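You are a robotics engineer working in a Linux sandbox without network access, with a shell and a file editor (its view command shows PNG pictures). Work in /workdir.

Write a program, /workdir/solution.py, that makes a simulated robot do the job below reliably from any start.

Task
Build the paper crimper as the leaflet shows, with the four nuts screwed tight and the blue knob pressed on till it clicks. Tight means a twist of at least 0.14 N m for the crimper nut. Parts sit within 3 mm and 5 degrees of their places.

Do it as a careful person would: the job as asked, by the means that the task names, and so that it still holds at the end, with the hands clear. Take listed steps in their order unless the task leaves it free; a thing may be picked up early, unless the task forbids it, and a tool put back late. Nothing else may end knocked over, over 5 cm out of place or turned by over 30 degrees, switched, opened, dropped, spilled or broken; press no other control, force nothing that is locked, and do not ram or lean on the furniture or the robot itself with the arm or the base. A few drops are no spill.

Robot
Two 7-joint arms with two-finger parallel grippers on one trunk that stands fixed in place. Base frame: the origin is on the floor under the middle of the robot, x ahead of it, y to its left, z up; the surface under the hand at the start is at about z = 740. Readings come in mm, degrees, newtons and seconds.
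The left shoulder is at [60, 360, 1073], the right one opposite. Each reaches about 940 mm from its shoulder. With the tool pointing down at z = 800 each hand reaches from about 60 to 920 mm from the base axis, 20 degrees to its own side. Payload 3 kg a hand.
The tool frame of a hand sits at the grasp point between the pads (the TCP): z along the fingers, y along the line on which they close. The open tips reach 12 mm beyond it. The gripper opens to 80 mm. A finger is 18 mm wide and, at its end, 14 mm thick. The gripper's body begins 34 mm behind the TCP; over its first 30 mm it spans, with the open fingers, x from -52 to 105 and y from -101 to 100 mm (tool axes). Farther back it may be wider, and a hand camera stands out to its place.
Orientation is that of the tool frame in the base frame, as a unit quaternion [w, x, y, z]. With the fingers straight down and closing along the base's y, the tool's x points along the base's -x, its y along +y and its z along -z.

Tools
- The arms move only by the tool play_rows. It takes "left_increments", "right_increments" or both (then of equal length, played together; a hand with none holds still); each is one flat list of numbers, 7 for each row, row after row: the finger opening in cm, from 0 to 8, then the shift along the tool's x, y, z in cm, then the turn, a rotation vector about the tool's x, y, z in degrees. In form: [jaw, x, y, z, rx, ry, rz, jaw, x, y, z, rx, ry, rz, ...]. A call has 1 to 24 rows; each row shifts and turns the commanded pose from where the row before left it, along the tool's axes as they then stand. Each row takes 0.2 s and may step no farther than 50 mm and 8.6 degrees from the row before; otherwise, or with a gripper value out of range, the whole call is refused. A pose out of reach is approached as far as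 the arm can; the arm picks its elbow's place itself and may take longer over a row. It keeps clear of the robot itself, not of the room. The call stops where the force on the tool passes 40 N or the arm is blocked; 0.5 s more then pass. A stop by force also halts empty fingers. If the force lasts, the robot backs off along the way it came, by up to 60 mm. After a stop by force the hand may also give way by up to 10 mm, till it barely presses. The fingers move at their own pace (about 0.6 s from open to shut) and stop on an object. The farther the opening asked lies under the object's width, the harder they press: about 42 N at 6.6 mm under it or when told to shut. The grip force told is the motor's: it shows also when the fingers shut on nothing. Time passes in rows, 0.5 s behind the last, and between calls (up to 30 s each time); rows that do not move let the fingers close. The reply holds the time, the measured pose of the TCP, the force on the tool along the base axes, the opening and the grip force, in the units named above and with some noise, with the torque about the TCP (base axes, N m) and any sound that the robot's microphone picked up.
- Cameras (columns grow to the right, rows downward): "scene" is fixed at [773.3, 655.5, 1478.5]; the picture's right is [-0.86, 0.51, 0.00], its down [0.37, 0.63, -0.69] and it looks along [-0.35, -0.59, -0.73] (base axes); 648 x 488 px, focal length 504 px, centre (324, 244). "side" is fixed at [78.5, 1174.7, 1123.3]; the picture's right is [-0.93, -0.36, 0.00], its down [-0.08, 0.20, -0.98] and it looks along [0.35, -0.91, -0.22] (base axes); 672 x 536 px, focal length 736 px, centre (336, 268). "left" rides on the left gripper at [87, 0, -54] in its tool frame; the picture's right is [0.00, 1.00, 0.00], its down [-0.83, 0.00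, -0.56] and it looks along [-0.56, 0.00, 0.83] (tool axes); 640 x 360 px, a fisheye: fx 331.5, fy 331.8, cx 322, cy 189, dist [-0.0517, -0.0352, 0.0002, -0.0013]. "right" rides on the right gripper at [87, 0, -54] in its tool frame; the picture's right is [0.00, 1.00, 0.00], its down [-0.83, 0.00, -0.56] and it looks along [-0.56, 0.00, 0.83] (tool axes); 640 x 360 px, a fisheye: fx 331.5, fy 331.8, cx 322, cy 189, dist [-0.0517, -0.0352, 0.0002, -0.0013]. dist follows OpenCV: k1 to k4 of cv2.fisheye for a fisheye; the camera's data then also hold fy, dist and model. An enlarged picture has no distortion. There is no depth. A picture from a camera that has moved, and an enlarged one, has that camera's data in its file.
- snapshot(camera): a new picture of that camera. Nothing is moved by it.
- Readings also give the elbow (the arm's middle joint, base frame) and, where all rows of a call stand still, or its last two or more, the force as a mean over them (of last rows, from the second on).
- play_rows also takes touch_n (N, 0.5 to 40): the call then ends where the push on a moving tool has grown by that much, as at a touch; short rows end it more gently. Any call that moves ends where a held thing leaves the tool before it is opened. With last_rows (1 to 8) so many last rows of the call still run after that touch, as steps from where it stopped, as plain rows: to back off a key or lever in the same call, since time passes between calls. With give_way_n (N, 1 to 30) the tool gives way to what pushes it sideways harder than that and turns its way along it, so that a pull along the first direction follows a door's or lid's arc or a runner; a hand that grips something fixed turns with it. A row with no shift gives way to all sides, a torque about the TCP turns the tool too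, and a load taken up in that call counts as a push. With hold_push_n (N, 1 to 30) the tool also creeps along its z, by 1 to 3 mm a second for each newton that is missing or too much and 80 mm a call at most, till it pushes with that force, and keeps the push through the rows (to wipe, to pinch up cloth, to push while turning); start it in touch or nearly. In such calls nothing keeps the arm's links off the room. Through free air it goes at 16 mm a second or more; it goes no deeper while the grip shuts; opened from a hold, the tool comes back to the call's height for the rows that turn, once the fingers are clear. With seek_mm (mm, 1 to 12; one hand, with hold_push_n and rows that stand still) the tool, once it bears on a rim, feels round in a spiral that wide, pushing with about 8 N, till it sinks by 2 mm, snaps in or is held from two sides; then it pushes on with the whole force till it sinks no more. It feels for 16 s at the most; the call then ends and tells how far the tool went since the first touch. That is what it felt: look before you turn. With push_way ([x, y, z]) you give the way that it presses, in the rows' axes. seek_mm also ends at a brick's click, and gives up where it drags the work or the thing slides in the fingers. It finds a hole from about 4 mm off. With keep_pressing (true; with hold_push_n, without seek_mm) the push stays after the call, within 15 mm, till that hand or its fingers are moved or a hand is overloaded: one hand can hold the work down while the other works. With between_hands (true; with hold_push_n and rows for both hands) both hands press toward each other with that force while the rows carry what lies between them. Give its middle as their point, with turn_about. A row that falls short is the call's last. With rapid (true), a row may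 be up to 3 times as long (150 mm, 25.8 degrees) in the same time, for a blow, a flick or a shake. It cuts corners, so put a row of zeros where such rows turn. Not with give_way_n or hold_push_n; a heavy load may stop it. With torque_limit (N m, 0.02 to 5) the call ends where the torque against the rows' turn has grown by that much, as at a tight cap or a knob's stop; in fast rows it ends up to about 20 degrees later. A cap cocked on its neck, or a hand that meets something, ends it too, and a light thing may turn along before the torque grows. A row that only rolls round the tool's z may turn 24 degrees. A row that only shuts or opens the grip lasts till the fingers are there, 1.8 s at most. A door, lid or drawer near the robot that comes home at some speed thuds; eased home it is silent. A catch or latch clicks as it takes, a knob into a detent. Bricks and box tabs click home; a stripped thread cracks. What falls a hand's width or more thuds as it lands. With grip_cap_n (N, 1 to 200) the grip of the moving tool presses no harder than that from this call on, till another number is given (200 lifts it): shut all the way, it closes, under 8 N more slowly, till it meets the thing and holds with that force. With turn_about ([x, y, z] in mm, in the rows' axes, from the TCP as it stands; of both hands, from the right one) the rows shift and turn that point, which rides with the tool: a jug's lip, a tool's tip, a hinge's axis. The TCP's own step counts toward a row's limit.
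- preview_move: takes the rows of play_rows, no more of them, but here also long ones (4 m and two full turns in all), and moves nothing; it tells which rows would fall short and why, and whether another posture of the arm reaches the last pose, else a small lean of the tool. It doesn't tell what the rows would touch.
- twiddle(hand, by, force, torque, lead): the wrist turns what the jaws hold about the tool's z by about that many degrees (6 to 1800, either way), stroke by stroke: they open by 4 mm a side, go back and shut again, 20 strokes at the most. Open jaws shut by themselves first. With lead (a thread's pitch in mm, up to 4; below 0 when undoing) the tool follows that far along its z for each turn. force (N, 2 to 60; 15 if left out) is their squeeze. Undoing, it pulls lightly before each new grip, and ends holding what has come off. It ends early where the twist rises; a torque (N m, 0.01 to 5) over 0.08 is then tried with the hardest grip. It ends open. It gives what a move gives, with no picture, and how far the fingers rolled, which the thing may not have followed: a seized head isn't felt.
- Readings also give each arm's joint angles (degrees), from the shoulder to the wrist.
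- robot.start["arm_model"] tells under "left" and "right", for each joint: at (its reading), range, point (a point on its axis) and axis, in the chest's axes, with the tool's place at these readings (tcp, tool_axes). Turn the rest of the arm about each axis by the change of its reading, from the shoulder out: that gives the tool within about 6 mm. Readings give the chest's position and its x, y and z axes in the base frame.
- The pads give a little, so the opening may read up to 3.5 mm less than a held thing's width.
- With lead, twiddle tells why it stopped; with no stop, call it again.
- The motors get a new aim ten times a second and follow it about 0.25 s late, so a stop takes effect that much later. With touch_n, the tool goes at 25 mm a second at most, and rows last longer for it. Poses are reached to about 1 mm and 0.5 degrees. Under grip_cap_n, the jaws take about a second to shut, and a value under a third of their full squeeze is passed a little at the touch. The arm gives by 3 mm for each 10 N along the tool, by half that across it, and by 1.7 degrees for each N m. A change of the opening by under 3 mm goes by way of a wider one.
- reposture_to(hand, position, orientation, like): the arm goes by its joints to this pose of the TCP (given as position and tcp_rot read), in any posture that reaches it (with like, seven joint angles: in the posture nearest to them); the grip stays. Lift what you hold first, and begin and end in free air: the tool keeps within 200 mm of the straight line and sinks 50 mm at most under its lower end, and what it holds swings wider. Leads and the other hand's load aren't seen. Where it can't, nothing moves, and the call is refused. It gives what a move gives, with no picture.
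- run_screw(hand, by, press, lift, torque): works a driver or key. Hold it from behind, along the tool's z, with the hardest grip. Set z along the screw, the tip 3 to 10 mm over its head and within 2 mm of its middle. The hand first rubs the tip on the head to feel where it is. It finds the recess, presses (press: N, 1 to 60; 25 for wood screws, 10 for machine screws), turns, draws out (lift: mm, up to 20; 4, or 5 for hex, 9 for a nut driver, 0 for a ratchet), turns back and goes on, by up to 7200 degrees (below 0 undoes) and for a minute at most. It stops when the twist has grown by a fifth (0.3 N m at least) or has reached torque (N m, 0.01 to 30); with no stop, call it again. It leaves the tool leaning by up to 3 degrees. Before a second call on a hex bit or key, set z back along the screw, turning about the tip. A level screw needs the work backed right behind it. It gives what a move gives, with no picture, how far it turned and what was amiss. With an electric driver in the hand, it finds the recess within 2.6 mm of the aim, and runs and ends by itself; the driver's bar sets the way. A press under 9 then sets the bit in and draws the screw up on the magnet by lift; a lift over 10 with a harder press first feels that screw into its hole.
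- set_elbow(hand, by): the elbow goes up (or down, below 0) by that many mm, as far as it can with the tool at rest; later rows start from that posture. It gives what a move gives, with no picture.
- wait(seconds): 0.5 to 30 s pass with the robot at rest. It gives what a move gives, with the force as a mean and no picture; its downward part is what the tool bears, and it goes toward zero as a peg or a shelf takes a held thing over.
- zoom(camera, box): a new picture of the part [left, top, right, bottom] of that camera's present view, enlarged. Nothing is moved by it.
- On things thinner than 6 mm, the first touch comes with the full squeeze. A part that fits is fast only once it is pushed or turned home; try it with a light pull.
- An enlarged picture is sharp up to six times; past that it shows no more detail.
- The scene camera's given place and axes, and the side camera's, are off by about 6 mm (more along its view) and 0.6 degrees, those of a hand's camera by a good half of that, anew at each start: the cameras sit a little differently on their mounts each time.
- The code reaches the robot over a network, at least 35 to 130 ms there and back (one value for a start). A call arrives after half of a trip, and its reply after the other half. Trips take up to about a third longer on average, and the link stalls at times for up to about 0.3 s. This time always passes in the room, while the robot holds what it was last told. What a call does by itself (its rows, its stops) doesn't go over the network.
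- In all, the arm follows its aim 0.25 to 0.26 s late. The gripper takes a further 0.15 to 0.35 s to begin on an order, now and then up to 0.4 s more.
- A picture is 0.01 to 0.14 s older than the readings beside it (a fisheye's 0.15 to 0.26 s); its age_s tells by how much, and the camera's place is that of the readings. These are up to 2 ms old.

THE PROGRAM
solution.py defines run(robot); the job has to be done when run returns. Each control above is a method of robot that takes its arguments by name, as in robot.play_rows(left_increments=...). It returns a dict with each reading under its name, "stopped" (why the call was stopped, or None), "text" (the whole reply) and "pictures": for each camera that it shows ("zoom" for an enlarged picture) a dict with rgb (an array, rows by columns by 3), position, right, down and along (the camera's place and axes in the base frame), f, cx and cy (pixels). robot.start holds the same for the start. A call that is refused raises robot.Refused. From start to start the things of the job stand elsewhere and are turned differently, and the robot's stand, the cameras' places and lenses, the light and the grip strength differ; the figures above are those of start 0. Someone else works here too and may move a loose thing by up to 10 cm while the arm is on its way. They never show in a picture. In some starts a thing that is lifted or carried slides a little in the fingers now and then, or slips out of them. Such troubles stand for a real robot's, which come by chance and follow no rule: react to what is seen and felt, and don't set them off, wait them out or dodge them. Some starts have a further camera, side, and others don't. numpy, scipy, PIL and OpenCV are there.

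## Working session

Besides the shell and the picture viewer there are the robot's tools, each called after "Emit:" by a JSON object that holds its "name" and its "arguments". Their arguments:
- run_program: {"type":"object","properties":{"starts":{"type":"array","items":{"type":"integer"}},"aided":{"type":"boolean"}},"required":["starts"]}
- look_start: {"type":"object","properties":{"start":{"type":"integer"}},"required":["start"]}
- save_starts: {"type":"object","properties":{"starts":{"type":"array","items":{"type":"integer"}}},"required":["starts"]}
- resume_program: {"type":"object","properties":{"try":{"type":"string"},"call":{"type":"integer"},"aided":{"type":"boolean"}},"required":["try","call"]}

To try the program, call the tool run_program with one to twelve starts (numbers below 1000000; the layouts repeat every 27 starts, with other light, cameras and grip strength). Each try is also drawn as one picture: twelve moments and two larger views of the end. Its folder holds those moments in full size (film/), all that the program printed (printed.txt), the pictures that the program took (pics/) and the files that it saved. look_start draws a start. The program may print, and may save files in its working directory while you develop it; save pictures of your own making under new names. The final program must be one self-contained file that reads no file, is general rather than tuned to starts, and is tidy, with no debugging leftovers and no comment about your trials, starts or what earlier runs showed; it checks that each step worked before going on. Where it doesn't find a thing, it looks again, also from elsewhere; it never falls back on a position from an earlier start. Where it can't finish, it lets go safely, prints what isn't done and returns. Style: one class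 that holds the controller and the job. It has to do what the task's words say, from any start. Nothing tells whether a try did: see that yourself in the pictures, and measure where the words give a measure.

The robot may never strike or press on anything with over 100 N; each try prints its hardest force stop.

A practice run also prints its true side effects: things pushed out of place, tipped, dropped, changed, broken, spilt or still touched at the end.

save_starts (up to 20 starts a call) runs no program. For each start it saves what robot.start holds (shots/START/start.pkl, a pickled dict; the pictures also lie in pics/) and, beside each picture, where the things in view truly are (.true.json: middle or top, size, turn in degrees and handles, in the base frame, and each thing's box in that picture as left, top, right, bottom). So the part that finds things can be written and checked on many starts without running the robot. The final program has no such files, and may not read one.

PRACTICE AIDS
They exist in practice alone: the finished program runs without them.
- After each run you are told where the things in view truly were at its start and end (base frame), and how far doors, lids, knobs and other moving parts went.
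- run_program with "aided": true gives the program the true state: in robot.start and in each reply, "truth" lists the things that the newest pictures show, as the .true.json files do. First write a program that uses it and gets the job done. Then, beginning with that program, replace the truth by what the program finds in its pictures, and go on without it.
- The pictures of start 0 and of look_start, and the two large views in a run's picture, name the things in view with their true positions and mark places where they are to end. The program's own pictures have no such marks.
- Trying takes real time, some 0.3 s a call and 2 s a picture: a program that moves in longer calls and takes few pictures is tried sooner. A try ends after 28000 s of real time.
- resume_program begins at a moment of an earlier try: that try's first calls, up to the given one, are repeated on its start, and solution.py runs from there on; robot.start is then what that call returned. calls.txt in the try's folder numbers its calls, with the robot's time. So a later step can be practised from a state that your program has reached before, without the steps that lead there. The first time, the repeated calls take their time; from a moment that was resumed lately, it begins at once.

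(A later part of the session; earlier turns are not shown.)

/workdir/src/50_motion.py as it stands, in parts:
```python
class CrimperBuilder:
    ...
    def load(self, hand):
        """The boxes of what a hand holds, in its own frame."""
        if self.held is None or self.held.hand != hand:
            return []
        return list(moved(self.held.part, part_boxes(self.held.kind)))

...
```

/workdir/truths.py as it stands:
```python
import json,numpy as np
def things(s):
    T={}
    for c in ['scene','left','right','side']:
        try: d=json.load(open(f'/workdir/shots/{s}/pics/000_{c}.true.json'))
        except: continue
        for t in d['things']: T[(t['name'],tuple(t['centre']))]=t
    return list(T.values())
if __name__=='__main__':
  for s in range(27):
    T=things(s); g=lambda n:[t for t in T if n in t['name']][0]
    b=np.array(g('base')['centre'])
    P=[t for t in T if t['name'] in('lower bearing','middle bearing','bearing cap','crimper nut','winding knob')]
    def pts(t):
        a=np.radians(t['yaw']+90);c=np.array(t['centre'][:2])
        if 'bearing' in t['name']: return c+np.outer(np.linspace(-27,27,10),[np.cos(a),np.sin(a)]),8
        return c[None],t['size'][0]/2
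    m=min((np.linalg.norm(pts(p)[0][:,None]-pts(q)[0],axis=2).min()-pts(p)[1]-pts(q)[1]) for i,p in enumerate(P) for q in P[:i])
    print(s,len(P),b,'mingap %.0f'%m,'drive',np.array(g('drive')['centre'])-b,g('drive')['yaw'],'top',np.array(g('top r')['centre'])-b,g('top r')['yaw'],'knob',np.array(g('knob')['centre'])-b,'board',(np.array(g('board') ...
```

```bash
cd /workdir; cat src/80_job.py dev.py fake.py armsim.py kin0.py lg.sh
```

```text
    # ------------------------------------------------------------ the job

    def get_ready(self):
        self.survey()
        for hand in HANDS:
            self.calibrate(hand)

    def add_part(self, seats):
        """Fetches a part and sets it into one of these seats, which is returned."""
        kind = seats[0].kind
        for _ in range(4):
            frame = self.find(kind)
            holds, neighbours = self.holds(kind, frame), self.loose_things(but=moved(frame, part_boxes(kind)))
            goals = [SimpleNamespace(frame=self.base @ seat.frame, seat=seat, cost=0, neighbours=neighbours)
                     for seat in seats if not seat.filled]
            plan = self.choose(self.options(holds, goals)) or self.choose_spot(holds, neighbours, goals)
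            if plan is None:
                self.dead_ends.append((kind, frame))
                continue
            hold, goal, frame = plan
            self.pick(hold)
            if goal.seat:
                self.insert(goal.seat, inv(self.base) @ frame)
                return goal.seat
            self.put_down(frame)
        raise RuntimeError(f"no {kind} can be taken up")

    def fill(self, seats):
        """Gets one more part of a step into its seat and checks it there."""
        seat = next((one for one in seats if one.filled and not one.done), None) or self.add_part(seats)
        if seat.kind == NUT:
            self.tighten(seat)
        else:
            self.settle(seat)
        seat.done = True

    def free_hands(self):
        """Puts down whatever is still held after a setback: on a free spot, or else where it lay."""
        if self.held and self.gap(self.held.hand) < 3:
            self.held = None
        if self.held:
            self.held.reached = True
            plan = self.choose_spot([self.held], self.loose_things())
            self.put_down(plan[2] if plan else self.held.origin)

    def persist(self, step, *arguments):
        """Does a step, and after a setback does it again with free hands."""
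        for attempts_left in range(6, -1, -1):
            try:
                self.free_hands()
                if attempts_left in (3, 1):
                    self.survey()
                return step(*arguments)
            except (RuntimeError, self.robot.Refused) as setback:
                if not attempts_left:
                    raise RuntimeError(setback) from setback

    def withdraw(self):
        for hand in HANDS:
            self.park(hand)

    def build(self):
        try:
            self.persist(self.get_ready)
            for seats in self.steps:
                for _ in seats:
                    self.persist(self.fill, seats)
            print("The paper crimper is built.")
        except RuntimeError as setback:
            print(f"Stopped: {setback}. Not done:", ", ".join(seat.kind for seat in self.seats if not seat.done))
        try:
            self.persist(self.withdraw)
        except RuntimeError as setback:
            print(f"The hands are not clear: {setback}.")


def run(robot):
    CrimperBuilder(robot).build()


# ================================================================ development harness
import time as _time, traceback as _tb, pickle as _pk
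np.set_printoptions(precision=1, suppress=True, linewidth=200)
_LOG = open("log.txt", "w"); _CALLS = open("calls.pkl", "wb")
_NAMES = {NUT: "crimper nut", KNOB: "winding knob", BASE: "crimper base"}
class _Proxy:
    def __init__(s, r):
        s.r, s.start, s.Refused, s.t, s.n, s.truth = r, r.start, r.Refused, 0, 0, r.start.get("truth", [])
    def log(s, *a):
        print(f"[{s.n:4d} {s.t:6.1f}]", *a, file=_LOG, flush=True)
    def __getattr__(s, name):
        f = getattr(s.r, name)
        def call(**k):
            s.n += 1
            try: r = f(**k)
            except s.Refused as e:
                s.log("   REFUSED", name, str(e)[:300]); raise
            s.t = r.get("t", s.t)
            if name not in ("preview_move", "zoom", "snapshot"):
                _pk.dump((s.n, name, k, {x: v for x, v in r.items() if x not in ("pictures", "truth")}), _CALLS); _CALLS.flush()
            if r.get("truth"): s.truth = r["truth"]
            tx = r["text"]
            if name == "preview_move" and "fall short" in tx: s.log("   preview", list(k)[0][:5], tx[:260].replace("\n", " | "))
            if r.get("stopped"):
                h = [x for x in HANDS if x + "_increments" in k or k.get("hand") == x][0]
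                s.log("   stopped:", str(r["stopped"])[:70], "at", np.array(r[h + "_position"]), "F", np.array(r[h + "_force"]))
            extra = [l for l in tx.split("\n") if l and not l.startswith(("t:", "left_", "right_", "chest", "truth", "left joints", "right joints", "stopped in row"))]
            if name not in ("preview_move", "zoom", "snapshot") and extra and not (r.get("stopped") and len(extra) == 1): s.log("   text", name, " | ".join(extra)[:400])
            return r
        return call

def _draw(v, kind, frame, name):
    im = np.exp(v.features @ inv(FEATURE_MIX * np.float32([SHADING.get(kind, 1), 1, 1]))) - 15
    im = cv2.resize(np.uint8(np.clip(im, 0, 255))[:, :, ::-1], None, fx=2, fy=2).copy()
    px, ac, sh = outline(MODELS[kind], v, frame[None])
    for p, a in zip(px[0][sh[0]], ac[0][sh[0]]):
        t = a[::-1] * (1, -1) * 1.2
        cv2.line(im, tuple(map(int, (p + .5 - t) * 32 - 8)), tuple(map(int, (p + .5 + t) * 32 - 8)), (0, 255, 0), 1, cv2.LINE_AA, 4)
    cv2.imwrite(name, im, [cv2.IMWRITE_JPEG_QUALITY, 85])

_lying_pose = lying_pose
class Dev(CrimperBuilder):
    def log(s, *a): s.robot.log(*a)
    def true(s, kind, p):
        c = [t for t in s.robot.truth if t["name"] == _NAMES.get(kind, kind)]
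        if not c: return ""
        t = min(c, key=lambda t: norm(np.array(t["centre"]) - p))
        return f"| err {p - t['centre']} tyaw {t['yaw']} ttilt {t.get('tilt')}"
    def show(s, kind, f):
        p = apply(f, (0, 0, 49 if kind == BASE else -13 if kind == DRIVE else 0))
        return f"{f[:3, 3]} head {heading(f):.1f} lean {lean_of(f[:3, 2]):.1f} {s.true(kind, p)}"
    def picture(s, hand, points=None):
        p = super().picture(hand, points); s.last_pic = p
        s.shots = getattr(s, "shots", [])[-3:] + [dict(pic={k: v for k, v in p.items() if k != "rgb"}, png=cv2.imencode(".png", p["rgb"])[1], tool=s.tool(hand), hand=hand, mount=s.mount[hand], gap=s.gap(hand))]
        return p
    def measure(s, hand, kind, guess, spread, axes=np.eye(4), hidden=()):
        f = super().measure(hand, kind, guess, spread, axes, hidden)
        s.log(f"  measure {hand} {kind} sc {f.score:.2f} d {f.frame[:3, 3] - guess[:3, 3]} r {rotation_vector(f.frame @ inv(guess))} ->", s.show(kind, f.frame))
        _draw(f.view, kind, f.frame, f"m{s.robot.n:04d}.jpg")
        _pk.dump(dict(n=s.robot.n, pic={k: v for k, v in s.last_pic.items() if k != "rgb"}, png=cv2.imencode(".png", s.last_pic["rgb"])[1], hand=hand, kind=kind, guess=guess, spread=spread, axes=axes, hidden=hidden,
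                      tool=f.view.tool, mount=s.mount[hand], gap=s.gap(hand), frame=f.frame, truth=s.robot.truth), open(f"m{s.robot.n:04d}.pkl", "wb")) if KEEP else None
        return f
    def calibrate(s, hand):
        super().calibrate(hand)
        d = inv(MOUNT) @ s.mount[hand]
        s.log("calibrated", hand, d[:3, 3], np.round(rotation_vector(d) * 10), "base", s.show(BASE, s.base))
    def survey(s):
        s.log("survey"); super().survey()
        s.log("surveyed base", s.show(BASE, s.base), "board", s.board[:3, 3], "leaflet", s.leaflet[:3, 3])
        for k in s.missing_kinds(): s.log("  sightings", k, "; ".join(f"{x.frame[0, 3]:.0f},{x.frame[1, 3]:.0f} {s.promise(x):.2f}" for x in sorted(s.sightings, key=lambda x: -s.promise(x)) if x.kind == k and s.promise(x) > .45))
    def inspect(s, x):
        global lying_pose
        def spy(kind, views, patch, sight, ground):
            if KEEP: _pk.dump(dict(kind=kind, shots=s.shots, patch=patch, sight=sight, ground=ground, truth=s.robot.truth, board=s.board), open(f"i{s.robot.n:04d}.pkl", "wb"))
            f = _lying_pose(kind, views, patch, sight, ground)
            if f is not None: s.log(f"   lying score {fit(kind, views, f, (1, 1, 1, 1, 1, 1), search=False).score:.2f} off {norm(np.cross(f[:3, 3] - patch[:3, 3], sight)):.1f}")
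            return f
        lying_pose = spy
        f = super().inspect(x)
        s.log(f" inspect {x.kind} {x.frame[:2, 3]} sc {x.score:.2f} ->", None if f is None else s.show(x.kind, f))
        return f
    def choose(s, options):
        t0 = _time.process_time(); p = super().choose(options)
        if p is None: s.log(f" choose none {_time.process_time() - t0:.1f}s")
        else:
            h, g, f = p; tool = f @ inv(h.part)
            s.log(f" choose {h.hand} w {h.width:.0f} cost {h.cost:.2f} pick {tool_coordinates(h.hand, h.tool)} place {tool_coordinates(h.hand, tool)} {'seat' if g.seat else 'SPOT'} {_time.process_time() - t0:.1f}s")
        return p
    def feel(s, hand, goal, force=TOUCH):
        ok = super().feel(hand, goal, force)
        s.log(f"   feel {ok} off {s.tool(hand)[:3, 3] - goal[:3, 3]} rot {rotation_vector(s.tool(hand) @ inv(goal))} F {np.array(s.state[hand + '_force'])}")
        return ok
    def height_in(s, hand, seat):
        h = super().height_in(hand, seat); s.log(f"  height_in {h:.1f}"); return h
    def pick(s, hold):
        super().pick(hold); s.log(f" picked gap {s.gap(hold.hand)}")
    def let_go(s):
        s.log(f" let_go gap {s.gap(s.held.hand)} part", s.show(s.held.kind, s.tool(s.held.hand) @ s.held.part)); super().let_go()
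    def tighten(s, seat):
        if SKIP_TIGHTEN and sum(x.done for x in s.seats if x.kind == NUT) >= SKIP_TIGHTEN - 1: return
        super().tighten(seat)
    def persist(s, step, *a):
        def logged(*a):
            s.log("STEP", step.__name__, (a[0][0] if isinstance(a[0], list) else a[0]).kind if a else "", f"cpu {_time.process_time():.0f} wall {_time.time() - _T0:.0f}")
            try: return step(*a)
            except (RuntimeError, s.robot.Refused) as e:
                s.log("SETBACK", e); s.setbacks = getattr(s, "setbacks", 0) + 1
                if s.setbacks > MAX_SETBACKS: raise KeyboardInterrupt
                raise
        if s.robot.t > MAX_T: raise KeyboardInterrupt
        return super().persist(logged, *a)

_T0 = _time.time()
def run(robot):
    d = Dev(_Proxy(robot))
    try: d.build()
    except KeyboardInterrupt: print("dev stop")
    except Exception:
        d.log(_tb.format_exc()); print(_tb.format_exc()[-600:])
    print("setbacks", getattr(d, "setbacks", 0), "done", sum(x.done for x in d.seats), "t", d.robot.t)
"""Offline dry run of planning and control flow: ideal arms, true poses."""
import sys,os,glob,time,pickle
os.makedirs('/tmp/fake',exist_ok=True); os.chdir('/tmp/fake'); sys.path.insert(0,'/workdir')
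from truths import things
exec(''.join(open(f).read() for f in sorted(glob.glob('/workdir/src/[1-8]*.py'))))
KEEP=False; SKIP_TIGHTEN=0; MAX_SETBACKS=8; MAX_T=1e9
exec(open('/workdir/dev.py').read())
KIND={'crimper nut':NUT,'winding knob':KNOB,**{k:k for k in BEARINGS+ROLLERS}}
os.chdir('/workdir'); from armsim import step as ik_step, Arm; os.chdir('/tmp/fake')
class Robot:
    class Refused(Exception): pass
    def __init__(s,n):
        s.start=pickle.load(open(f'/workdir/shots/{n}/start.pkl','rb')); s.s=dict(s.start); s.s['text']=''
        s.arm={h:Arm(s.start['arm_model'][h],np.array(s.start['chest position'])) for h in HANDS}
        s.q={h:np.array(s.start[h+'_joint angles']) for h in HANDS}
        s.wall=[t for t in things(n) if 'base' in t['name']][0]['centre'][1]-618; s.worst=(999,0); s.short=0; s.rep=0; s.dev=0; s.left=0; s.width=0; s.q4=0
        for h in HANDS: s.put(h,s.q[h])
    def put(s,h,q):
        s.q[h]=q; p,R,P,A=s.arm[h].fk(q); s.s=dict(s.s)
        s.s[h+'_position']=list(p); s.s[h+'_tcp_rot']=list(np.roll(Rotation.from_matrix(R).as_quat(),1)); s.s[h+'_joint angles']=list(q); s.s[h+'_elbow']=list(P[3])
        if h=='right': s.worst=min(s.worst,(round(P[3][1]-s.wall-130),round(s.s['t'])))
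        else: s.left=max(s.left,round(P[3][1]))
    def run(s,h,rows,real):
        q=s.q[h]; p,R,_,_=s.arm[h].fk(q); T=pose(R,p); short=[]
        for i,r in enumerate(np.reshape(rows,(-1,7))):
            if real and (norm(r[1:4])>5 or norm(r[4:])>8.6): raise s.Refused(str(r))
            n=int(max(1,np.ceil(norm(r[1:4])/5),np.ceil(norm(r[4:])/8.6)))
            for j in range(1,n+1):
                U=T@shift(*r[1:4]*10*j/n)@turn(*r[4:]*j/n); q,e=ik_step(s.arm[h],q,U[:3,3],U[:3,:3])
                if real: s.put(h,q)
            T=U
            if e>0.002: short.append(i+1)
        return short,q
    def play_rows(s,**k):
        for h in HANDS:
            if h+'_increments' in k:
                rows=np.reshape(k[h+'_increments'],(-1,7)); assert 1<=len(rows)<=24
                short,q=s.run(h,rows,True); s.s=dict(s.s); s.short+=bool(short)
                s.s[h+'_finger_gap']=max(rows[-1][0]*10,s.width if rows[-1][0]==0 else 0)
                s.s['t']+=0.5+len(rows)*0.2
                s.s['text']='heard: snap' if k.get('touch_n',0)>10 else f'short {h} {short} {q}' if short else f'ELBOW {h} {q} {np.array(s.s[h+"_position"])}' if abs(q[2])>45 else ''
        return s.s
    def preview_move(s,**k):
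        (key,rows),=k.items(); assert len(rows)<=24*7
        short,q=s.run(key[:-11],rows,False)
        return dict(s.s,text=f'fall short {short} of {len(rows)//7} {q}' if short else 'ok')
    def reposture_to(s,hand,position,orientation,like):
        R=Rotation.from_quat(np.roll(orientation,-1)).as_matrix(); a=s.arm[hand]
        q,e=ik_step(a,np.clip(like,*a.lim.T),np.array(position),R)
        if e>0.001: raise s.Refused('no posture')
        dev=round(norm(a.fk((q+s.q[hand])/2)[0]-position)); s.dev=max(s.dev,dev); s.rep+=1; tx=f'DEV {dev} {hand} {np.array(position)} {s.q[hand]} {q}' if dev>8 else ''
        s.put(hand,q); s.s['t']+=1.8; s.s['text']=tx; return s.s
    def twiddle(s,hand,**k):
        q=s.q[hand].copy(); q[6]=np.random.choice([-205,115,0]); s.put(hand,q)
        return dict(s.s,text='rose to the torque')
def truth_frame(t):
    k=KIND[t['name']]; c=np.array(t['centre'])
    if k in BEARINGS: return shift(*c)@turn(z=t['yaw']+90)@turn(x=t['tilt'])
    if k in ROLLERS: return shift(*c+(0,13*(k==DRIVE),0))@turn(x=-90)
    return shift(*c)@turn(z=t['yaw'])@turn(x=t['tilt'])
class Fake(Dev):
    def survey(s):
        s.log('survey')
        if s.base is not None: return
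        T=things(s.n); g=lambda n:[t for t in T if n in t['name']][0]
        s.base=shift(*g('base')['centre'][:2],749); s.board=s.base.copy(); s.leaflet=shift(s.base[0,3]+168,g('leaflet')['centre'][1],740)
        s.parts=[SimpleNamespace(kind=KIND[t['name']],frame=truth_frame(t)) for t in T if t['name'] in KIND]
        s.sightings=[SimpleNamespace(kind=p.kind,frame=shift(*p.frame[:2,3],762)@turn(z=heading(p.frame) if p.kind not in ROLLERS else 90),score=.9) for p in s.parts]
    def calibrate(s,hand):
        s.level[hand]=749; middle=apply(s.base,(0,0,POST_TOP)); ahead = azimuth(hand, middle)
        for distance, twist, swing, aside in CALIBRATION_STOPS:
            stop = facing(middle, distance, ahead + twist, apply(turn(z=ahead), swing), 27) @ shift(y=aside)
            if s.reaches(hand,[stop]): s.travel(hand,stop)
            else: s.log('cal stop unreachable',hand,distance,twist)
    def measure(s,hand,kind,guess,spread,axes=np.eye(4),hidden=()):
        return SimpleNamespace(frame=guess.copy(),score=.8,view=SimpleNamespace(tool=s.tool(hand)))
    def inspect(s,x):
        kind=x.kind; span = max(HALF[kind]) + 18 + 20 * (kind in ROLLERS)
        hand,stops=s.viewpoints(x.frame[:3,3],span,s.misses_at(x))
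        if hand is None: s.log('NO VIEWPOINT'); return None
        for st in stops: s.travel(hand,st)
        s.cur=min((p for p in s.parts if p.kind==kind),key=lambda p:apart(p.frame,x.frame))
        s.log(' inspect',kind,s.cur.frame[:3,3],'lean',round(lean_of(s.cur.frame[:3,2])),hand)
        return s.cur.frame.copy()
    def pick(s,hold): s.robot.r.width=hold.width; super().pick(hold)
    def let_go(s): s.cur.frame=s.tool(s.held.hand)@s.held.part; super().let_go()
    def put_down(s,frame):
        super().put_down(frame); f=frame; s.spots+=1
        s.cur.frame=f
        if s.cur.kind not in ROLLERS and lean_of(f[:3,2])<25: s.cur.frame=shift(*f[:2,3],749+HALF[s.cur.kind][2])@turn(z=heading(f))
for n in map(int,sys.argv[1:]):
    _LOG=open(f'/tmp/fake/log{n}.txt','w')
    d=Fake(_Proxy(Robot(n))); d.n=n; d.spots=0; t0=time.time()
    try: d.build()
    except KeyboardInterrupt: pass
    print(n,'setbacks',getattr(d,'setbacks',0),'done',sum(x.done for x in d.seats),'spots',d.spots,'t',round(d.robot.t),'calls',d.robot.n,'cpu',round(time.time()-t0),'wall',d.robot.r.worst,'left',d.robot.r.left,'short',d.robot.r.short,'rep',d.robot.r.rep,'dev',d.robot.r.dev,flush=True)
import numpy as np,pickle
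from scipy.spatial.transform import Rotation as Rot
from kin0 import Arm
def step(a,q,p,R,W=np.ones(7),pull=0,q0=None):
    for it in range(30):
        p0,R0,P,A=a.fk(q)
        e=np.r_[(p-p0)/1000,Rot.from_matrix(R@R0.T).as_rotvec()*.3]
        if np.linalg.norm(e)<2e-5: break
        J=np.vstack([np.cross(A,p0-P).T/1000,A.T*.3]); w=W.copy()
        for _ in range(3):
            Jp=(J*w).T@np.linalg.inv((J*w)@J.T+1e-5*np.eye(6)); dq=np.degrees(Jp@e)
            over=(q+dq>a.lim[:,1])&(q>=a.lim[:,1]-1e-6)|(q+dq<a.lim[:,0])&(q<=a.lim[:,0]+1e-6)
            if not over.any(): break
            w[over]=0
        if pull and it==0: dq+=(np.eye(7)-Jp@J)@(pull*(q0-q))
        q=np.clip(q+dq*min(1,8/abs(dq).max()),*a.lim.T)
    return q,np.linalg.norm(e)
def roll(a,q,rows,**k):
    p,R,_,_=a.fk(q)
    for r in np.reshape(rows,(-1,7)):
        p=p+R@r[1:4]*10; R=R@Rot.from_rotvec(r[4:],degrees=True).as_matrix()
        q,e=step(a,q,p,R,**k)
    return q
if __name__=='__main__':
    from calls import load
    d=pickle.load(open('shots/18/start.pkl','rb'))
    C=load('runs/016_start18'); h='right'; a=Arm(d['arm_model'][h],np.array(d['chest position']))
    last=np.array(d[h+'_joint angles'])
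    for n,name,k,r in C:
        q=np.array(r[h+'_joint angles'])
        if h+'_increments' in k and len(k[h+'_increments'])>50 and not r['stopped']:
            print(n,'from',last,'real',q-last,'err',roll(a,last,k[h+'_increments'])-q)
        last=q
import numpy as np,pickle
from scipy.spatial.transform import Rotation as Rot
from lib0 import rz,ry,rx,DOWN
np.set_printoptions(precision=0,suppress=True,linewidth=170)
d=pickle.load(open('shots/2/start.pkl','rb'))
class Arm:
    def __init__(s,m,chest):
        s.at=np.array(m['at']);s.lim=np.array(m['range']);s.pt=np.array(m['point'])+chest;s.ax=np.array(m['axis']);s.p=np.array(m['tcp'])+chest;s.R=np.array(m['tool_axes']).T
    def fk(s,q):
        R=np.eye(3);t=np.zeros(3);P=[];A=[]
        Rs=Rot.from_rotvec(s.ax*(q-s.at)[:,None],degrees=True).as_matrix()
        for i in range(7):
            P.append(R@s.pt[i]+t);A.append(R@s.ax[i])
            t=R@(s.pt[i]-Rs[i]@s.pt[i])+t;R=R@Rs[i]
        return R@s.p+t,R@s.R,np.array(P),np.array(A)
    def ik(s,p,R,q):
        q=np.array(q,float)
        for it in range(200):
            p0,R0,P,A=s.fk(q)
            e=np.r_[(p-p0)/300,Rot.from_matrix(R@R0.T).as_rotvec()]
            J=np.vstack([np.cross(A,p0-P).T/300,A.T])
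            mid=s.lim.mean(1);half=(s.lim[:,1]-s.lim[:,0])/2;u=(q-mid)/half
            Jp=J.T@np.linalg.inv(J@J.T+1e-3*np.eye(6))
            dq=Jp@e-(np.eye(7)-Jp@J)@(u**7*.3+u*.02)*(it<180)
            q=np.clip(q+np.degrees(dq)*min(1,.3/abs(dq).max()),*s.lim.T)
        return q,np.linalg.norm(e),P
if __name__=='__main__':
    a=Arm(d['arm_model']['right'],np.array(d['chest position']))
    print(a.fk(np.array([22.9, 8.0, 6.4, 124.2, 11.4, 43.6, 111.1]))[:2])
    for b in ((448,-30),(548,20),(648,-30),(598,-180),(498,-180),(448,-80)):
        for name,R in (('up65',rz(-90)@ry(65)@DOWN),('up50',rz(-90)@ry(50)@DOWN),('dn35',rz(90)@ry(-35)@DOWN)):
            for q7 in (100,-190,-50):
                q,e,P=a.ik(np.array([b[0],b[1]-125,787]),R,[10,20,10,110,-30,50,q7])
                if e<.01: print(b,name,q,round(e,3),'wrist',P[4],'elbow',P[3])
#!/bin/bash
# lg.sh run start [from to]
awk -v a=${3:-0} -v b=${4:-99999} '{n=substr($0,2,4)+0; if(n>=a&&n<=b)print}' /workdir/runs/$1_start$2/log.txt | grep -v -e "joints allow" -e "feel True" | sed 's/the force on the tool changed by as much as was asked.* at \[/touch at [/; s/  */ /g' | cut -c1-200
```

```bash
cd /workdir; time python fake.py 2 3 4 24 5 15 17 18 2>&1 | grep -v "^The paper"; for n in 2 3 4 24; do echo == $n; grep -n -e DEV -e ELBOW /tmp/fake/log$n.txt | cut -c1-220 | head -12; done
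```

```text
2 setbacks 0 done 13 spots 0 t 629 calls 546 cpu 11 wall (-113, 588) left 427 short 0 rep 39 dev 192
3 setbacks 0 done 13 spots 1 t 671 calls 575 cpu 14 wall (112, 463) left 425 short 0 rep 38 dev 102
4 setbacks 0 done 13 spots 0 t 658 calls 556 cpu 11 wall (23, 612) left 446 short 0 rep 42 dev 65
24 setbacks 0 done 13 spots 0 t 696 calls 576 cpu 11 wall (-17, 645) left 428 short 0 rep 51 dev 284
5 setbacks 0 done 13 spots 1 t 644 calls 555 cpu 13 wall (176, 266) left 411 short 0 rep 36 dev 21
15 setbacks 0 done 13 spots 1 t 699 calls 588 cpu 16 wall (120, 63) left 444 short 0 rep 44 dev 39
17 setbacks 0 done 13 spots 1 t 680 calls 576 cpu 17 wall (119, 111) left 412 short 0 rep 45 dev 25
18 setbacks 0 done 13 spots 2 t 688 calls 588 cpu 14 wall (61, 646) left 406 short 0 rep 31 dev 46
== 2
170:[ 508  570.9]    text play_rows ELBOW right [ -32.   31.   65.  147. -112.   36.  118.] [414. -72. 829.]
171:[ 510  573.4]    text play_rows ELBOW right [ -30.   29.   64.  147. -111.   35.  119.] [414. -72. 829.]
172:[ 511  574.3]    text play_rows ELBOW right [ -31.   36.   64.  146. -116.   41.  119.] [414. -72. 811.]
173:[ 512  576.0]    text play_rows ELBOW right [ -31.   44.   63.  145. -120.   46.  119.] [414. -72. 789.]
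175:[ 513  577.3]    text play_rows ELBOW right [ -31.   48.   61.  145. -123.   49.  119.] [414. -72. 773.]
177:[ 514  578.4]    text play_rows ELBOW right [ -31.   48.   61.  145. -123.   49.  119.] [414. -72. 773.]
178:[ 515  579.3]    text play_rows ELBOW right [ -32.   46.   64.  146. -121.   48.  118.] [414. -72. 788.]
179:[ 516  580.0]    text play_rows ELBOW right [ -39.   39.   72.  148. -112.   44.  114.] [414. -72. 833.]
181:[ 517  582.1]    text play_rows ELBOW right [ -65.   51.   84.  151. -104.   33.  119.] [437. -98. 900.]
182:[ 518  583.9]    text reposture_to DEV 192 right [437. -98. 900.] [ -65.   51.   84.  151. -104.   33.  119.] [ 45.   5. -24. 156. -57. -15.  98.]
183:[ 519  586.0]    text play_rows ELBOW right [-67.  49.  70. 151. -67.   4. 112.] [ 467. -132.  900.]
184:[ 521  589.9]    text play_rows ELBOW right [-77.  66.  75. 148. -11.  19.  91.] [ 498. -167.  900.]
== 3
42:[ 174  203.2]    text play_rows ELBOW right [-62. -29. 132. 145. -17.  -7.  64.] [262. 117. 830.]
43:[ 176  205.7]    text play_rows ELBOW right [-62. -35. 135. 139. -12.  -6.  63.] [250. 154. 817.]
44:[ 178  208.2]    text play_rows ELBOW right [-61. -35. 136. 140.  -3.  -6.  55.] [250. 154. 817.]
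45:[ 179  209.1]    text play_rows ELBOW right [-63. -38. 139. 139.  -3.  -8.  56.] [250. 154. 799.]
46:[ 180  210.8]    text play_rows ELBOW right [-66. -41. 141. 137.  -3. -10.  57.] [250. 154. 777.]
48:[ 181  212.1]    text play_rows ELBOW right [-67. -44. 143. 136.  -2. -12.  58.] [250. 154. 761.]
50:[ 182  213.2]    text play_rows ELBOW right [-67. -44. 143. 136.  -2. -12.  58.] [250. 154. 761.]
51:[ 183  214.1]    text play_rows ELBOW right [-66. -41. 141. 137.  -3. -11.  57.] [250. 154. 776.]
52:[ 184  214.8]    text play_rows ELBOW right [-61. -35. 136. 140.  -3.  -6.  55.] [250. 154. 821.]
54:[ 185  216.9]    text play_rows ELBOW right [-60. -16. 125. 137. -10.  33.  25.] [309.  84. 900.]
55:[ 186  218.7]    text reposture_to DEV 102 right [309.  84. 900.] [-60. -16. 125. 137. -10.  33.  25.] [ 87.  10. -22. 136. -26.  36.  36.]
== 4
173:[ 527  609.9]    text play_rows ELBOW right [-53.  34.  52. 141. -14.   1.  34.] [ 598. -281.  851.]
174:[ 529  613.8]    text play_rows ELBOW right [-66.  43.  68. 139.  19.  19.  40.] [ 569. -244.  869.]
175:[ 530  615.6]    text reposture_to DEV 65 right [ 569. -244.  869.] [-66.  43.  68. 139.  19.  19.  40.] [-17.  18.  21. 134.  69.  41.   8.]
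== 24
170:[ 537  636.0]    text play_rows ELBOW right [ -57.   40.   78.  157. -116.   48.  119.] [ 406. -154.  829.]
171:[ 539  638.5]    text play_rows ELBOW right [ -56.   40.   78.  157. -116.   48.  119.] [ 406. -154.  829.]
172:[ 540  639.4]    text play_rows ELBOW right [ -54.   46.   75.  156. -120.   53.  119.] [ 406. -154.  811.]
173:[ 541  641.1]    text play_rows ELBOW right [ -52.   52.   70.  155. -125.   58.  119.] [ 406. -154.  789.]
175:[ 542  642.6]    text play_rows ELBOW right [ -51.   56.   68.  154. -128.   60.  119.] [ 406. -154.  773.]
177:[ 543  643.7]    text play_rows ELBOW right [ -51.   56.   68.  154. -128.   60.  119.] [ 406. -154.  773.]
178:[ 544  644.6]    text play_rows ELBOW right [ -53.   54.   71.  155. -125.   59.  118.] [ 406. -154.  788.]
179:[ 545  645.3]    text play_rows ELBOW right [ -61.   51.   81.  158. -117.   58.  114.] [ 406. -154.  833.]
181:[ 546  647.4]    text play_rows ELBOW right [ -85.   63.   88.  159. -103.   43.  111.] [ 432. -186.  900.]
182:[ 547  649.2]    text reposture_to DEV 284 right [ 432. -186.  900.] [ -85.   63.   88.  159. -103.   43.  111.] [ 80.  -7. -65. 168. -24. -11.  65.]
183:[ 548  651.3]    text play_rows ELBOW right [ 92. -43. -97. 160. -14.   9.  66.] [ 467. -229.  900.]
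184:[ 549  653.1]    text reposture_to DEV 31 right [ 467. -229.  900.] [ 92. -43. -97. 160. -14.   9.  66.] [ 80.  -6. -69. 154.  74.  33.   4.]
real	1m49.372s
user	1m48.756s
sys	0m0.426s
```

```bash
cd /workdir; cat runs/01[0-5]_*/log.txt | grep "preview" | sed 's/^.*preview [a-z_]* //; s/[0-9.-]\+/N/g' | cut -c1-230 | sort | uniq -c | sort -rn | head -20; ls runs | tail -8; python - <<'E'
import pickle,numpy as np
d=pickle.load(open('shots/2/start.pkl','rb'))
np.set_printoptions(precision=2,suppress=True,linewidth=170)
for h in ('left','right'):
    print(h); 
    for k,v in d['arm_model'][h].items(): print(k,np.array(v).tolist())
print(d['chest position'],d['chest axes'])
for n in range(0,40,4):
    d=pickle.load(open(f'shots/{n}/start.pkl','rb')); print(n,d['chest position'],d['chest axes'][0],d['left_joint angles'],d['right_joint angles'])
E
cat runs/017*/printed.txt | head -40
```

```text
     15 right hand would fall short: row N, N (row N: the arm would meet the other arm; short by N mm and N degrees; no clear posture reaches the last pose from here)
      7 right hand would fall short: row N, N (row N: the arm would meet the other arm; short by N mm and N degrees; no clear posture reaches the last pose from here; it does with the tool turned by [N, N, N] degrees about the base axes)
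      6 right hand would fall short: row N, N, N (row N: the arm would meet the other arm; short by N mm and N degrees; no clear posture reaches the last pose from here)
      3 left hand would fall short: row N (row N: the arm would meet the other arm; short by N mm and N degrees; no clear posture reaches the last pose from here; it does with the tool turned by [N, N, N] degrees about the base axes)
      2 left hand would fall short: row N, N (row N: joint N, N at its end (N is at the shoulder); short by N mm and N degrees; no clear posture reaches the last pose from here; it does with the tool turned by [N, N, N] degrees about the 
      2 left hand would fall short: row N (row N: joint N, N at its end (N is at the shoulder); short by N mm and N degrees; no clear posture reaches the last pose from here; it does with the tool turned by [N, N, N] degrees about the bas
      2 left hand would fall short: row N (row N: joint N, N at its end (N is at the shoulder); short by N mm and N degrees; another posture of the arm reaches the last pose)
      1 right hand would fall short: row N, N, N (row N: the arm would meet the other arm; short by N mm and N degrees; no clear posture reaches the last pose from here; it does with the tool turned by [N, N, N] degrees about the base axe
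      1 right hand would fall short: row N, N (row N: the arm would meet the robot's body; short by N mm and N degrees; another posture of the arm reaches the last pose)
      1 right hand would fall short: row N, N (row N: joint N, N at its end (N is at the shoulder); short by N mm and N degrees; no clear posture reaches the last pose from here; it does with the tool turned by [N, N, N] degrees about the
      1 left hand would fall short: row N, N (row N: joint N at its end (N is at the shoulder); short by N mm and N degrees; another posture of the arm reaches the last pose)
      1 left hand would fall short: row N (row N: the arm would meet the robot's body; short by N mm and N degrees; another posture of the arm reaches the last pose)
      1 left hand would fall short: row N (row N: the arm would meet the other arm; short by N mm and N degrees; no clear posture reaches the last pose from here)
015_start22
015_start3
015_start6
015_start7
015_start8
016_start15
016_start18
017_start22
left
at [-3.99, -19.91, 0.95, 142.6, 0.39, 57.31, -3.29]
range [[-164.0, 164.0], [-99.0, 99.0], [-164.0, 164.0], [6.0, 174.0], [-164.0, 164.0], [-33.0, 179.0], [-209.0, 119.0]]
point [[60.0, 360.0, 0.0], [60.0, 360.0, 0.0], [-47.3, 352.5, 297.1], [30.1, 356.5, 325.2], [397.3, 377.2, 187.2], [397.3, 377.2, 187.2], [485.1, 382.2, 80.2]]
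axis [[0.0, 0.0, -1.0], [-0.0696, 0.9976, 0.0], [0.3397, 0.0237, -0.9402], [-0.054, 0.9985, 0.0057], [-0.8402, -0.0485, 0.5401], [-0.0576, 0.9983, 0.0], [0.0, 0.0, 1.0]]
slides [False, False, False, False, False, False, False]
tcp [485.1, 382.2, -19.8]
tool_axes [[-1.0, -0.0001, 0.0], [-0.0001, 1.0, 0.0], [0.0, 0.0, -1.0]]
right
at [31.02, 14.19, 4.8, 109.66, -1.41, 56.2, 36.45]
range [[-164.0, 164.0], [-99.0, 99.0], [-164.0, 164.0], [6.0, 174.0], [-164.0, 164.0], [-33.0, 179.0], [-209.0, 119.0]]
point [[60.0, -360.0, 0.0], [60.0, -360.0, 0.0], [126.4, -320.1, 306.4], [191.1, -273.1, 286.2], [485.9, -57.8, 141.1], [485.9, -57.8, 141.1], [556.7, -5.6, 34.1]]
axis [[0.0, 0.0, 1.0], [-0.5153, 0.857, 0.0], [0.2101, 0.1263, 0.9695], [-0.583, 0.8122, 0.0205], [0.6684, 0.4938, -0.5563], [-0.5942, 0.8043, 0.0], [-0.0001, 0.0, -1.0]]
slides [False, False, False, False, False, False, False]
tcp [556.7, -5.6, -65.9]
tool_axes [[-1.0, 0.0, 0.0001], [0.0, 1.0, 0.0], [-0.0001, 0.0, -1.0]]
[-0.0, 0.1, 1073.0] [[1.0, 0.0, 0.0], [0.0, 1.0, 0.0], [0.0, 0.0, 1.0]]
0 [-0.1, -0.0, 1073.1] [1.0, 0.0004, 0.0] [4.4, -21.3, 4.8, 151.6, 2.3, 49.7, 7.4] [18.7, 2.9, 4.7, 119.4, -0.3, 57.6, 23.5]
4 [0.1, 0.0, 1073.1] [1.0, 0.0, 0.0] [6.1, -25.4, 7.6, 149.9, 3.9, 55.4, 10.7] [10.5, -8.9, 5.7, 131.1, 1.1, 57.8, 15.6]
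8 [-0.1, -0.1, 1073.0] [1.0, 0.0004, 0.0] [2.1, -32.3, 0.4, 146.0, 0.3, 66.3, 2.4] [19.4, 4.5, 4.9, 115.3, -0.4, 60.2, 24.5]
12 [-0.2, -0.0, 1073.2] [1.0, 0.0, 0.0] [-1.6, -33.0, 4.1, 161.3, 2.8, 51.7, 0.1] [18.1, 11.5, 5.4, 110.7, -1.3, 57.8, 24.1]
16 [0.1, -0.1, 1073.1] [1.0, 0.0004, 0.0] [-9.7, -8.3, 0.6, 133.8, 0.1, 54.5, -9.2] [26.1, 3.8, 4.7, 124.4, -0.4, 51.9, 31.1]
20 [-0.0, -0.1, 1073.2] [1.0, 0.0004, 0.0] [5.9, -20.4, 8.3, 142.4, 3.4, 57.8, 11.9] [13.3, 0.4, 6.4, 128.8, -0.1, 50.9, 19.7]
24 [-0.0, -0.1, 1072.9] [1.0, 0.0, 0.0] [14.0, -3.4, 4.7, 133.9, 0.4, 49.5, 18.4] [5.0, -2.0, 2.7, 131.6, 0.1, 50.4, 7.6]
28 [-0.0, 0.2, 1072.9] [1.0, 0.0, 0.0] [-0.8, -8.2, -0.2, 132.0, 0.0, 56.1, -1.0] [37.2, -11.7, 5.7, 131.8, 1.3, 59.9, 42.1]
32 [0.1, 0.0, 1072.9] [1.0, 0.0, 0.0] [6.4, -1.3, 2.4, 120.9, 0.1, 60.3, 8.7] [14.1, 18.4, 5.1, 95.3, -1.8, 66.4, 19.7]
36 [-0.1, 0.1, 1073.1] [1.0, 0.0004, 0.0] [5.8, -3.2, 7.5, 128.3, 0.5, 54.9, 13.0] [12.4, -6.3, 5.5, 128.0, 0.7, 58.2, 17.5]
move 3.7 [481.  -99.9 999. ] [-0.1  0.   0.1] q [ 13.6  -3.9  18.  134.4   1.5  49.4  30.5] el [ 112.2 -323.  1394.1] None []
set_elbow 4.5 [ 481. -100.  999.] [0. 0. 0.] q [ 13.6  -3.9  18.  134.4   1.6  49.3  30.5] el [ 112.2 -323.  1394.1] None ['right hand out of reach, approached as far as the arm can: row 1']
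move 9.5 [ 480.  -100.1 1000.9] [  0.    0.3 170.4] q [  19.8   -4.1   11.9  134.4    0.9   49.7 -139.2] el [ 108.6 -323.6 1398.1] None []
set_elbow 10.4 [ 480.1  -99.9 1000.8] [  0.    0.3 170.1] q [  19.8   -4.    11.9  134.3    0.9   49.8 -138.9] el [ 108.6 -323.6 1398.1] None ['right hand out of reach, approached as far as the arm can: row 1']
move 11.9 [ 399.6 -280.3  956.7] [ -0.3  -0.3 170.2] q [  13.3  -24.8   -0.2  163.     0.2   41.5 -157.2] el [   4.4 -373.2 1395.6] None []
set_elbow 12.8 [ 400.1 -280.   957. ] [ -0.2  -0.2 170.1] q [  13.2  -24.7    0.   162.8    0.1   41.8 -156.9] el [   4.1 -374.1 1395.3] None ['right hand out of reach, approached as far as the arm can: row 1']
move 19.7 [ 400.6 -279.9  961.3] [  0.   -0.1 -60.6] q [-27.  -33.2  44.2 161.   30.6  48.3  51.2] el [ -24.7 -251.5 1370.6] None []
set_elbow 21.4 [ 400.2 -280.1  962.2] [  0.   -0.1 -60.3] q [  8.2 -25.5   5.6 162.4   3.4  42.9  71.1] el [  -0.3 -362.6 1392.1] None ['right hand out of reach, approached as far as the arm can: row 1']
move 27.9 [ 480.4  -99.7 1000.6] [ 46.9 -47.   80.7] q [  61.3   -5.6  -43.5  143.8   79.3   53.6 -132. ] el [ 121.5 -363.2 1394.3] None []
set_elbow 28.8 [ 480.4 -100.  1000.8] [ 47.1 -46.9  80.6] q [  61.3   -5.7  -43.5  143.8   79.3   53.6 -131.8] el [ 122.2 -360.2 1391.8] None ['right hand out of reach, approached as far as the arm can: row 1']
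move 33.1 [ 447.9 -301.4 1048.5] [-0.1  0.  -0.2] q [ 16.1 -26.   -7.2 148.5  -3.9  57.4  11.9] el [   1.  -387.1 1394.2] None []
set_elbow 34.0 [ 447.6 -301.1 1048.5] [-0.1  0.   0. ] q [ 16.2 -26.   -7.2 148.5  -3.9  57.4  11.8] el [   1.  -387.1 1394.2] None ['right hand out of reach, approached as far as the arm can: row 1']
set_elbow 34.8 [ 447.7 -301.1 1048.4] [-0.1  0.   0. ] q [ 16.2 -26.   -7.2 148.5  -3.9  57.4  11.8] el [   1.  -387.1 1394.2] None ['right hand out of reach, approached as far as the arm can: row 1']
set_elbow 35.7 [ 447.7 -301.1 1048.5] [-0.1  0.   0. ] q [ 16.2 -26.   -7.2 148.5  -3.9  57.4  11.8] el [   1.  -387.1 1394.2] None []
set_elbow 37.3 [ 447.9 -301.1 1048.3] [-0.2  0.   0. ] q [ 55.4 -35.6 -43.7 147.2 -27.   63.   30.7] el [  30.6 -503.6 1365.4] None []
set_elbow 38.7 [ 447.6 -300.9 1048.3] [-0.1  0.   0. ] q [ 31.1 -27.7 -21.5 148.3 -11.6  58.3  18.1] el [   5.2 -426.6 1389.8] None ['right hand out of reach, approached as far as the arm can: row 1']
move 43.7 [ 482.4  -99.  1001.1] [ -0.2   0.5 169.9] q [  66.1   -4.3  -34.1  133.8   -3.5   49.9 -135.6] el [ 122.4 -338.2 1395.1] None []
reposture 45.5 [ 482.5  -99.  1000.7] [ -0.2   0.5 169.7] q [  35.4   -3.5   -3.6  133.9   -0.6   49.8 -137.5] el [ 114.8 -327.3 1392.3] None []
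move 48.4 [ 350.2 -280.4 1000.4] [ 0.   0.3 90.2] q [ 13.5 -41.2   2.1 167.    1.5  54.4 -76.1] el [ -81.2 -393.4 1362.1] None []
set_elbow 49.3 [ 350.4 -280.2 1000.5] [-0.1  0.3 90.3] q [ 13.6 -41.2   2.1 167.    1.5  54.4 -76.1] el [ -81.2 -393.4 1362.1] None ['right hand out of reach, approached as far as the arm can: row 1']
move 50.4 [ 349.7 -278.2  898.7] [ 0.3 -0.4 89.8] q [ 14.3 -23.9   1.8 173.6   2.2  30.2 -75.7] el [   9.1 -371.9 1394.1] None []
set_elbow 51.3 [ 349.7 -277.7  898.6] [ 0.3 -0.4 89.8] q [ 14.4 -23.8   1.9 173.6   2.3  30.1 -75.7] el [  11.2 -369.2 1393.1] None ['right hand out of reach, approached as far as the arm can: row 1']
t: 51.3
left_position: [398.2, 480.4, 1018.6]
left_tcp_rot: [0.0, -0.001, 1.0, 0.0]
left_force: [-0.2, 0.3, 0.4]
left_wrist_torque: [0.0, -0.04, -0.01]
left_finger_gap: 79.7
left_grasp_force: 0.1
left_joint angles: [-1.6, -31.5, -18.1, 156.3, -11.5, 54.4, -10.4]
left_elbow: [-38.5, 383.2, 1381.7]
right_position: [349.7, -277.7, 898.6]
right_tcp_rot: [0.003, -0.706, 0.708, 0.002]
right_force: [-0.2, -0.4, -0.6]
right_wrist_torque: [0.02, -0.02, 0.01]
right_finger_gap: 80.1
right_grasp_force: 0.1
right_joint angles: [14.4, -23.8, 1.9, 173.6, 2.3, 30.1, -75.7]
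right_elbow: [11.2, -369.2, 1393.1]
right hand out of reach, approached as far as the arm can: row 1
```

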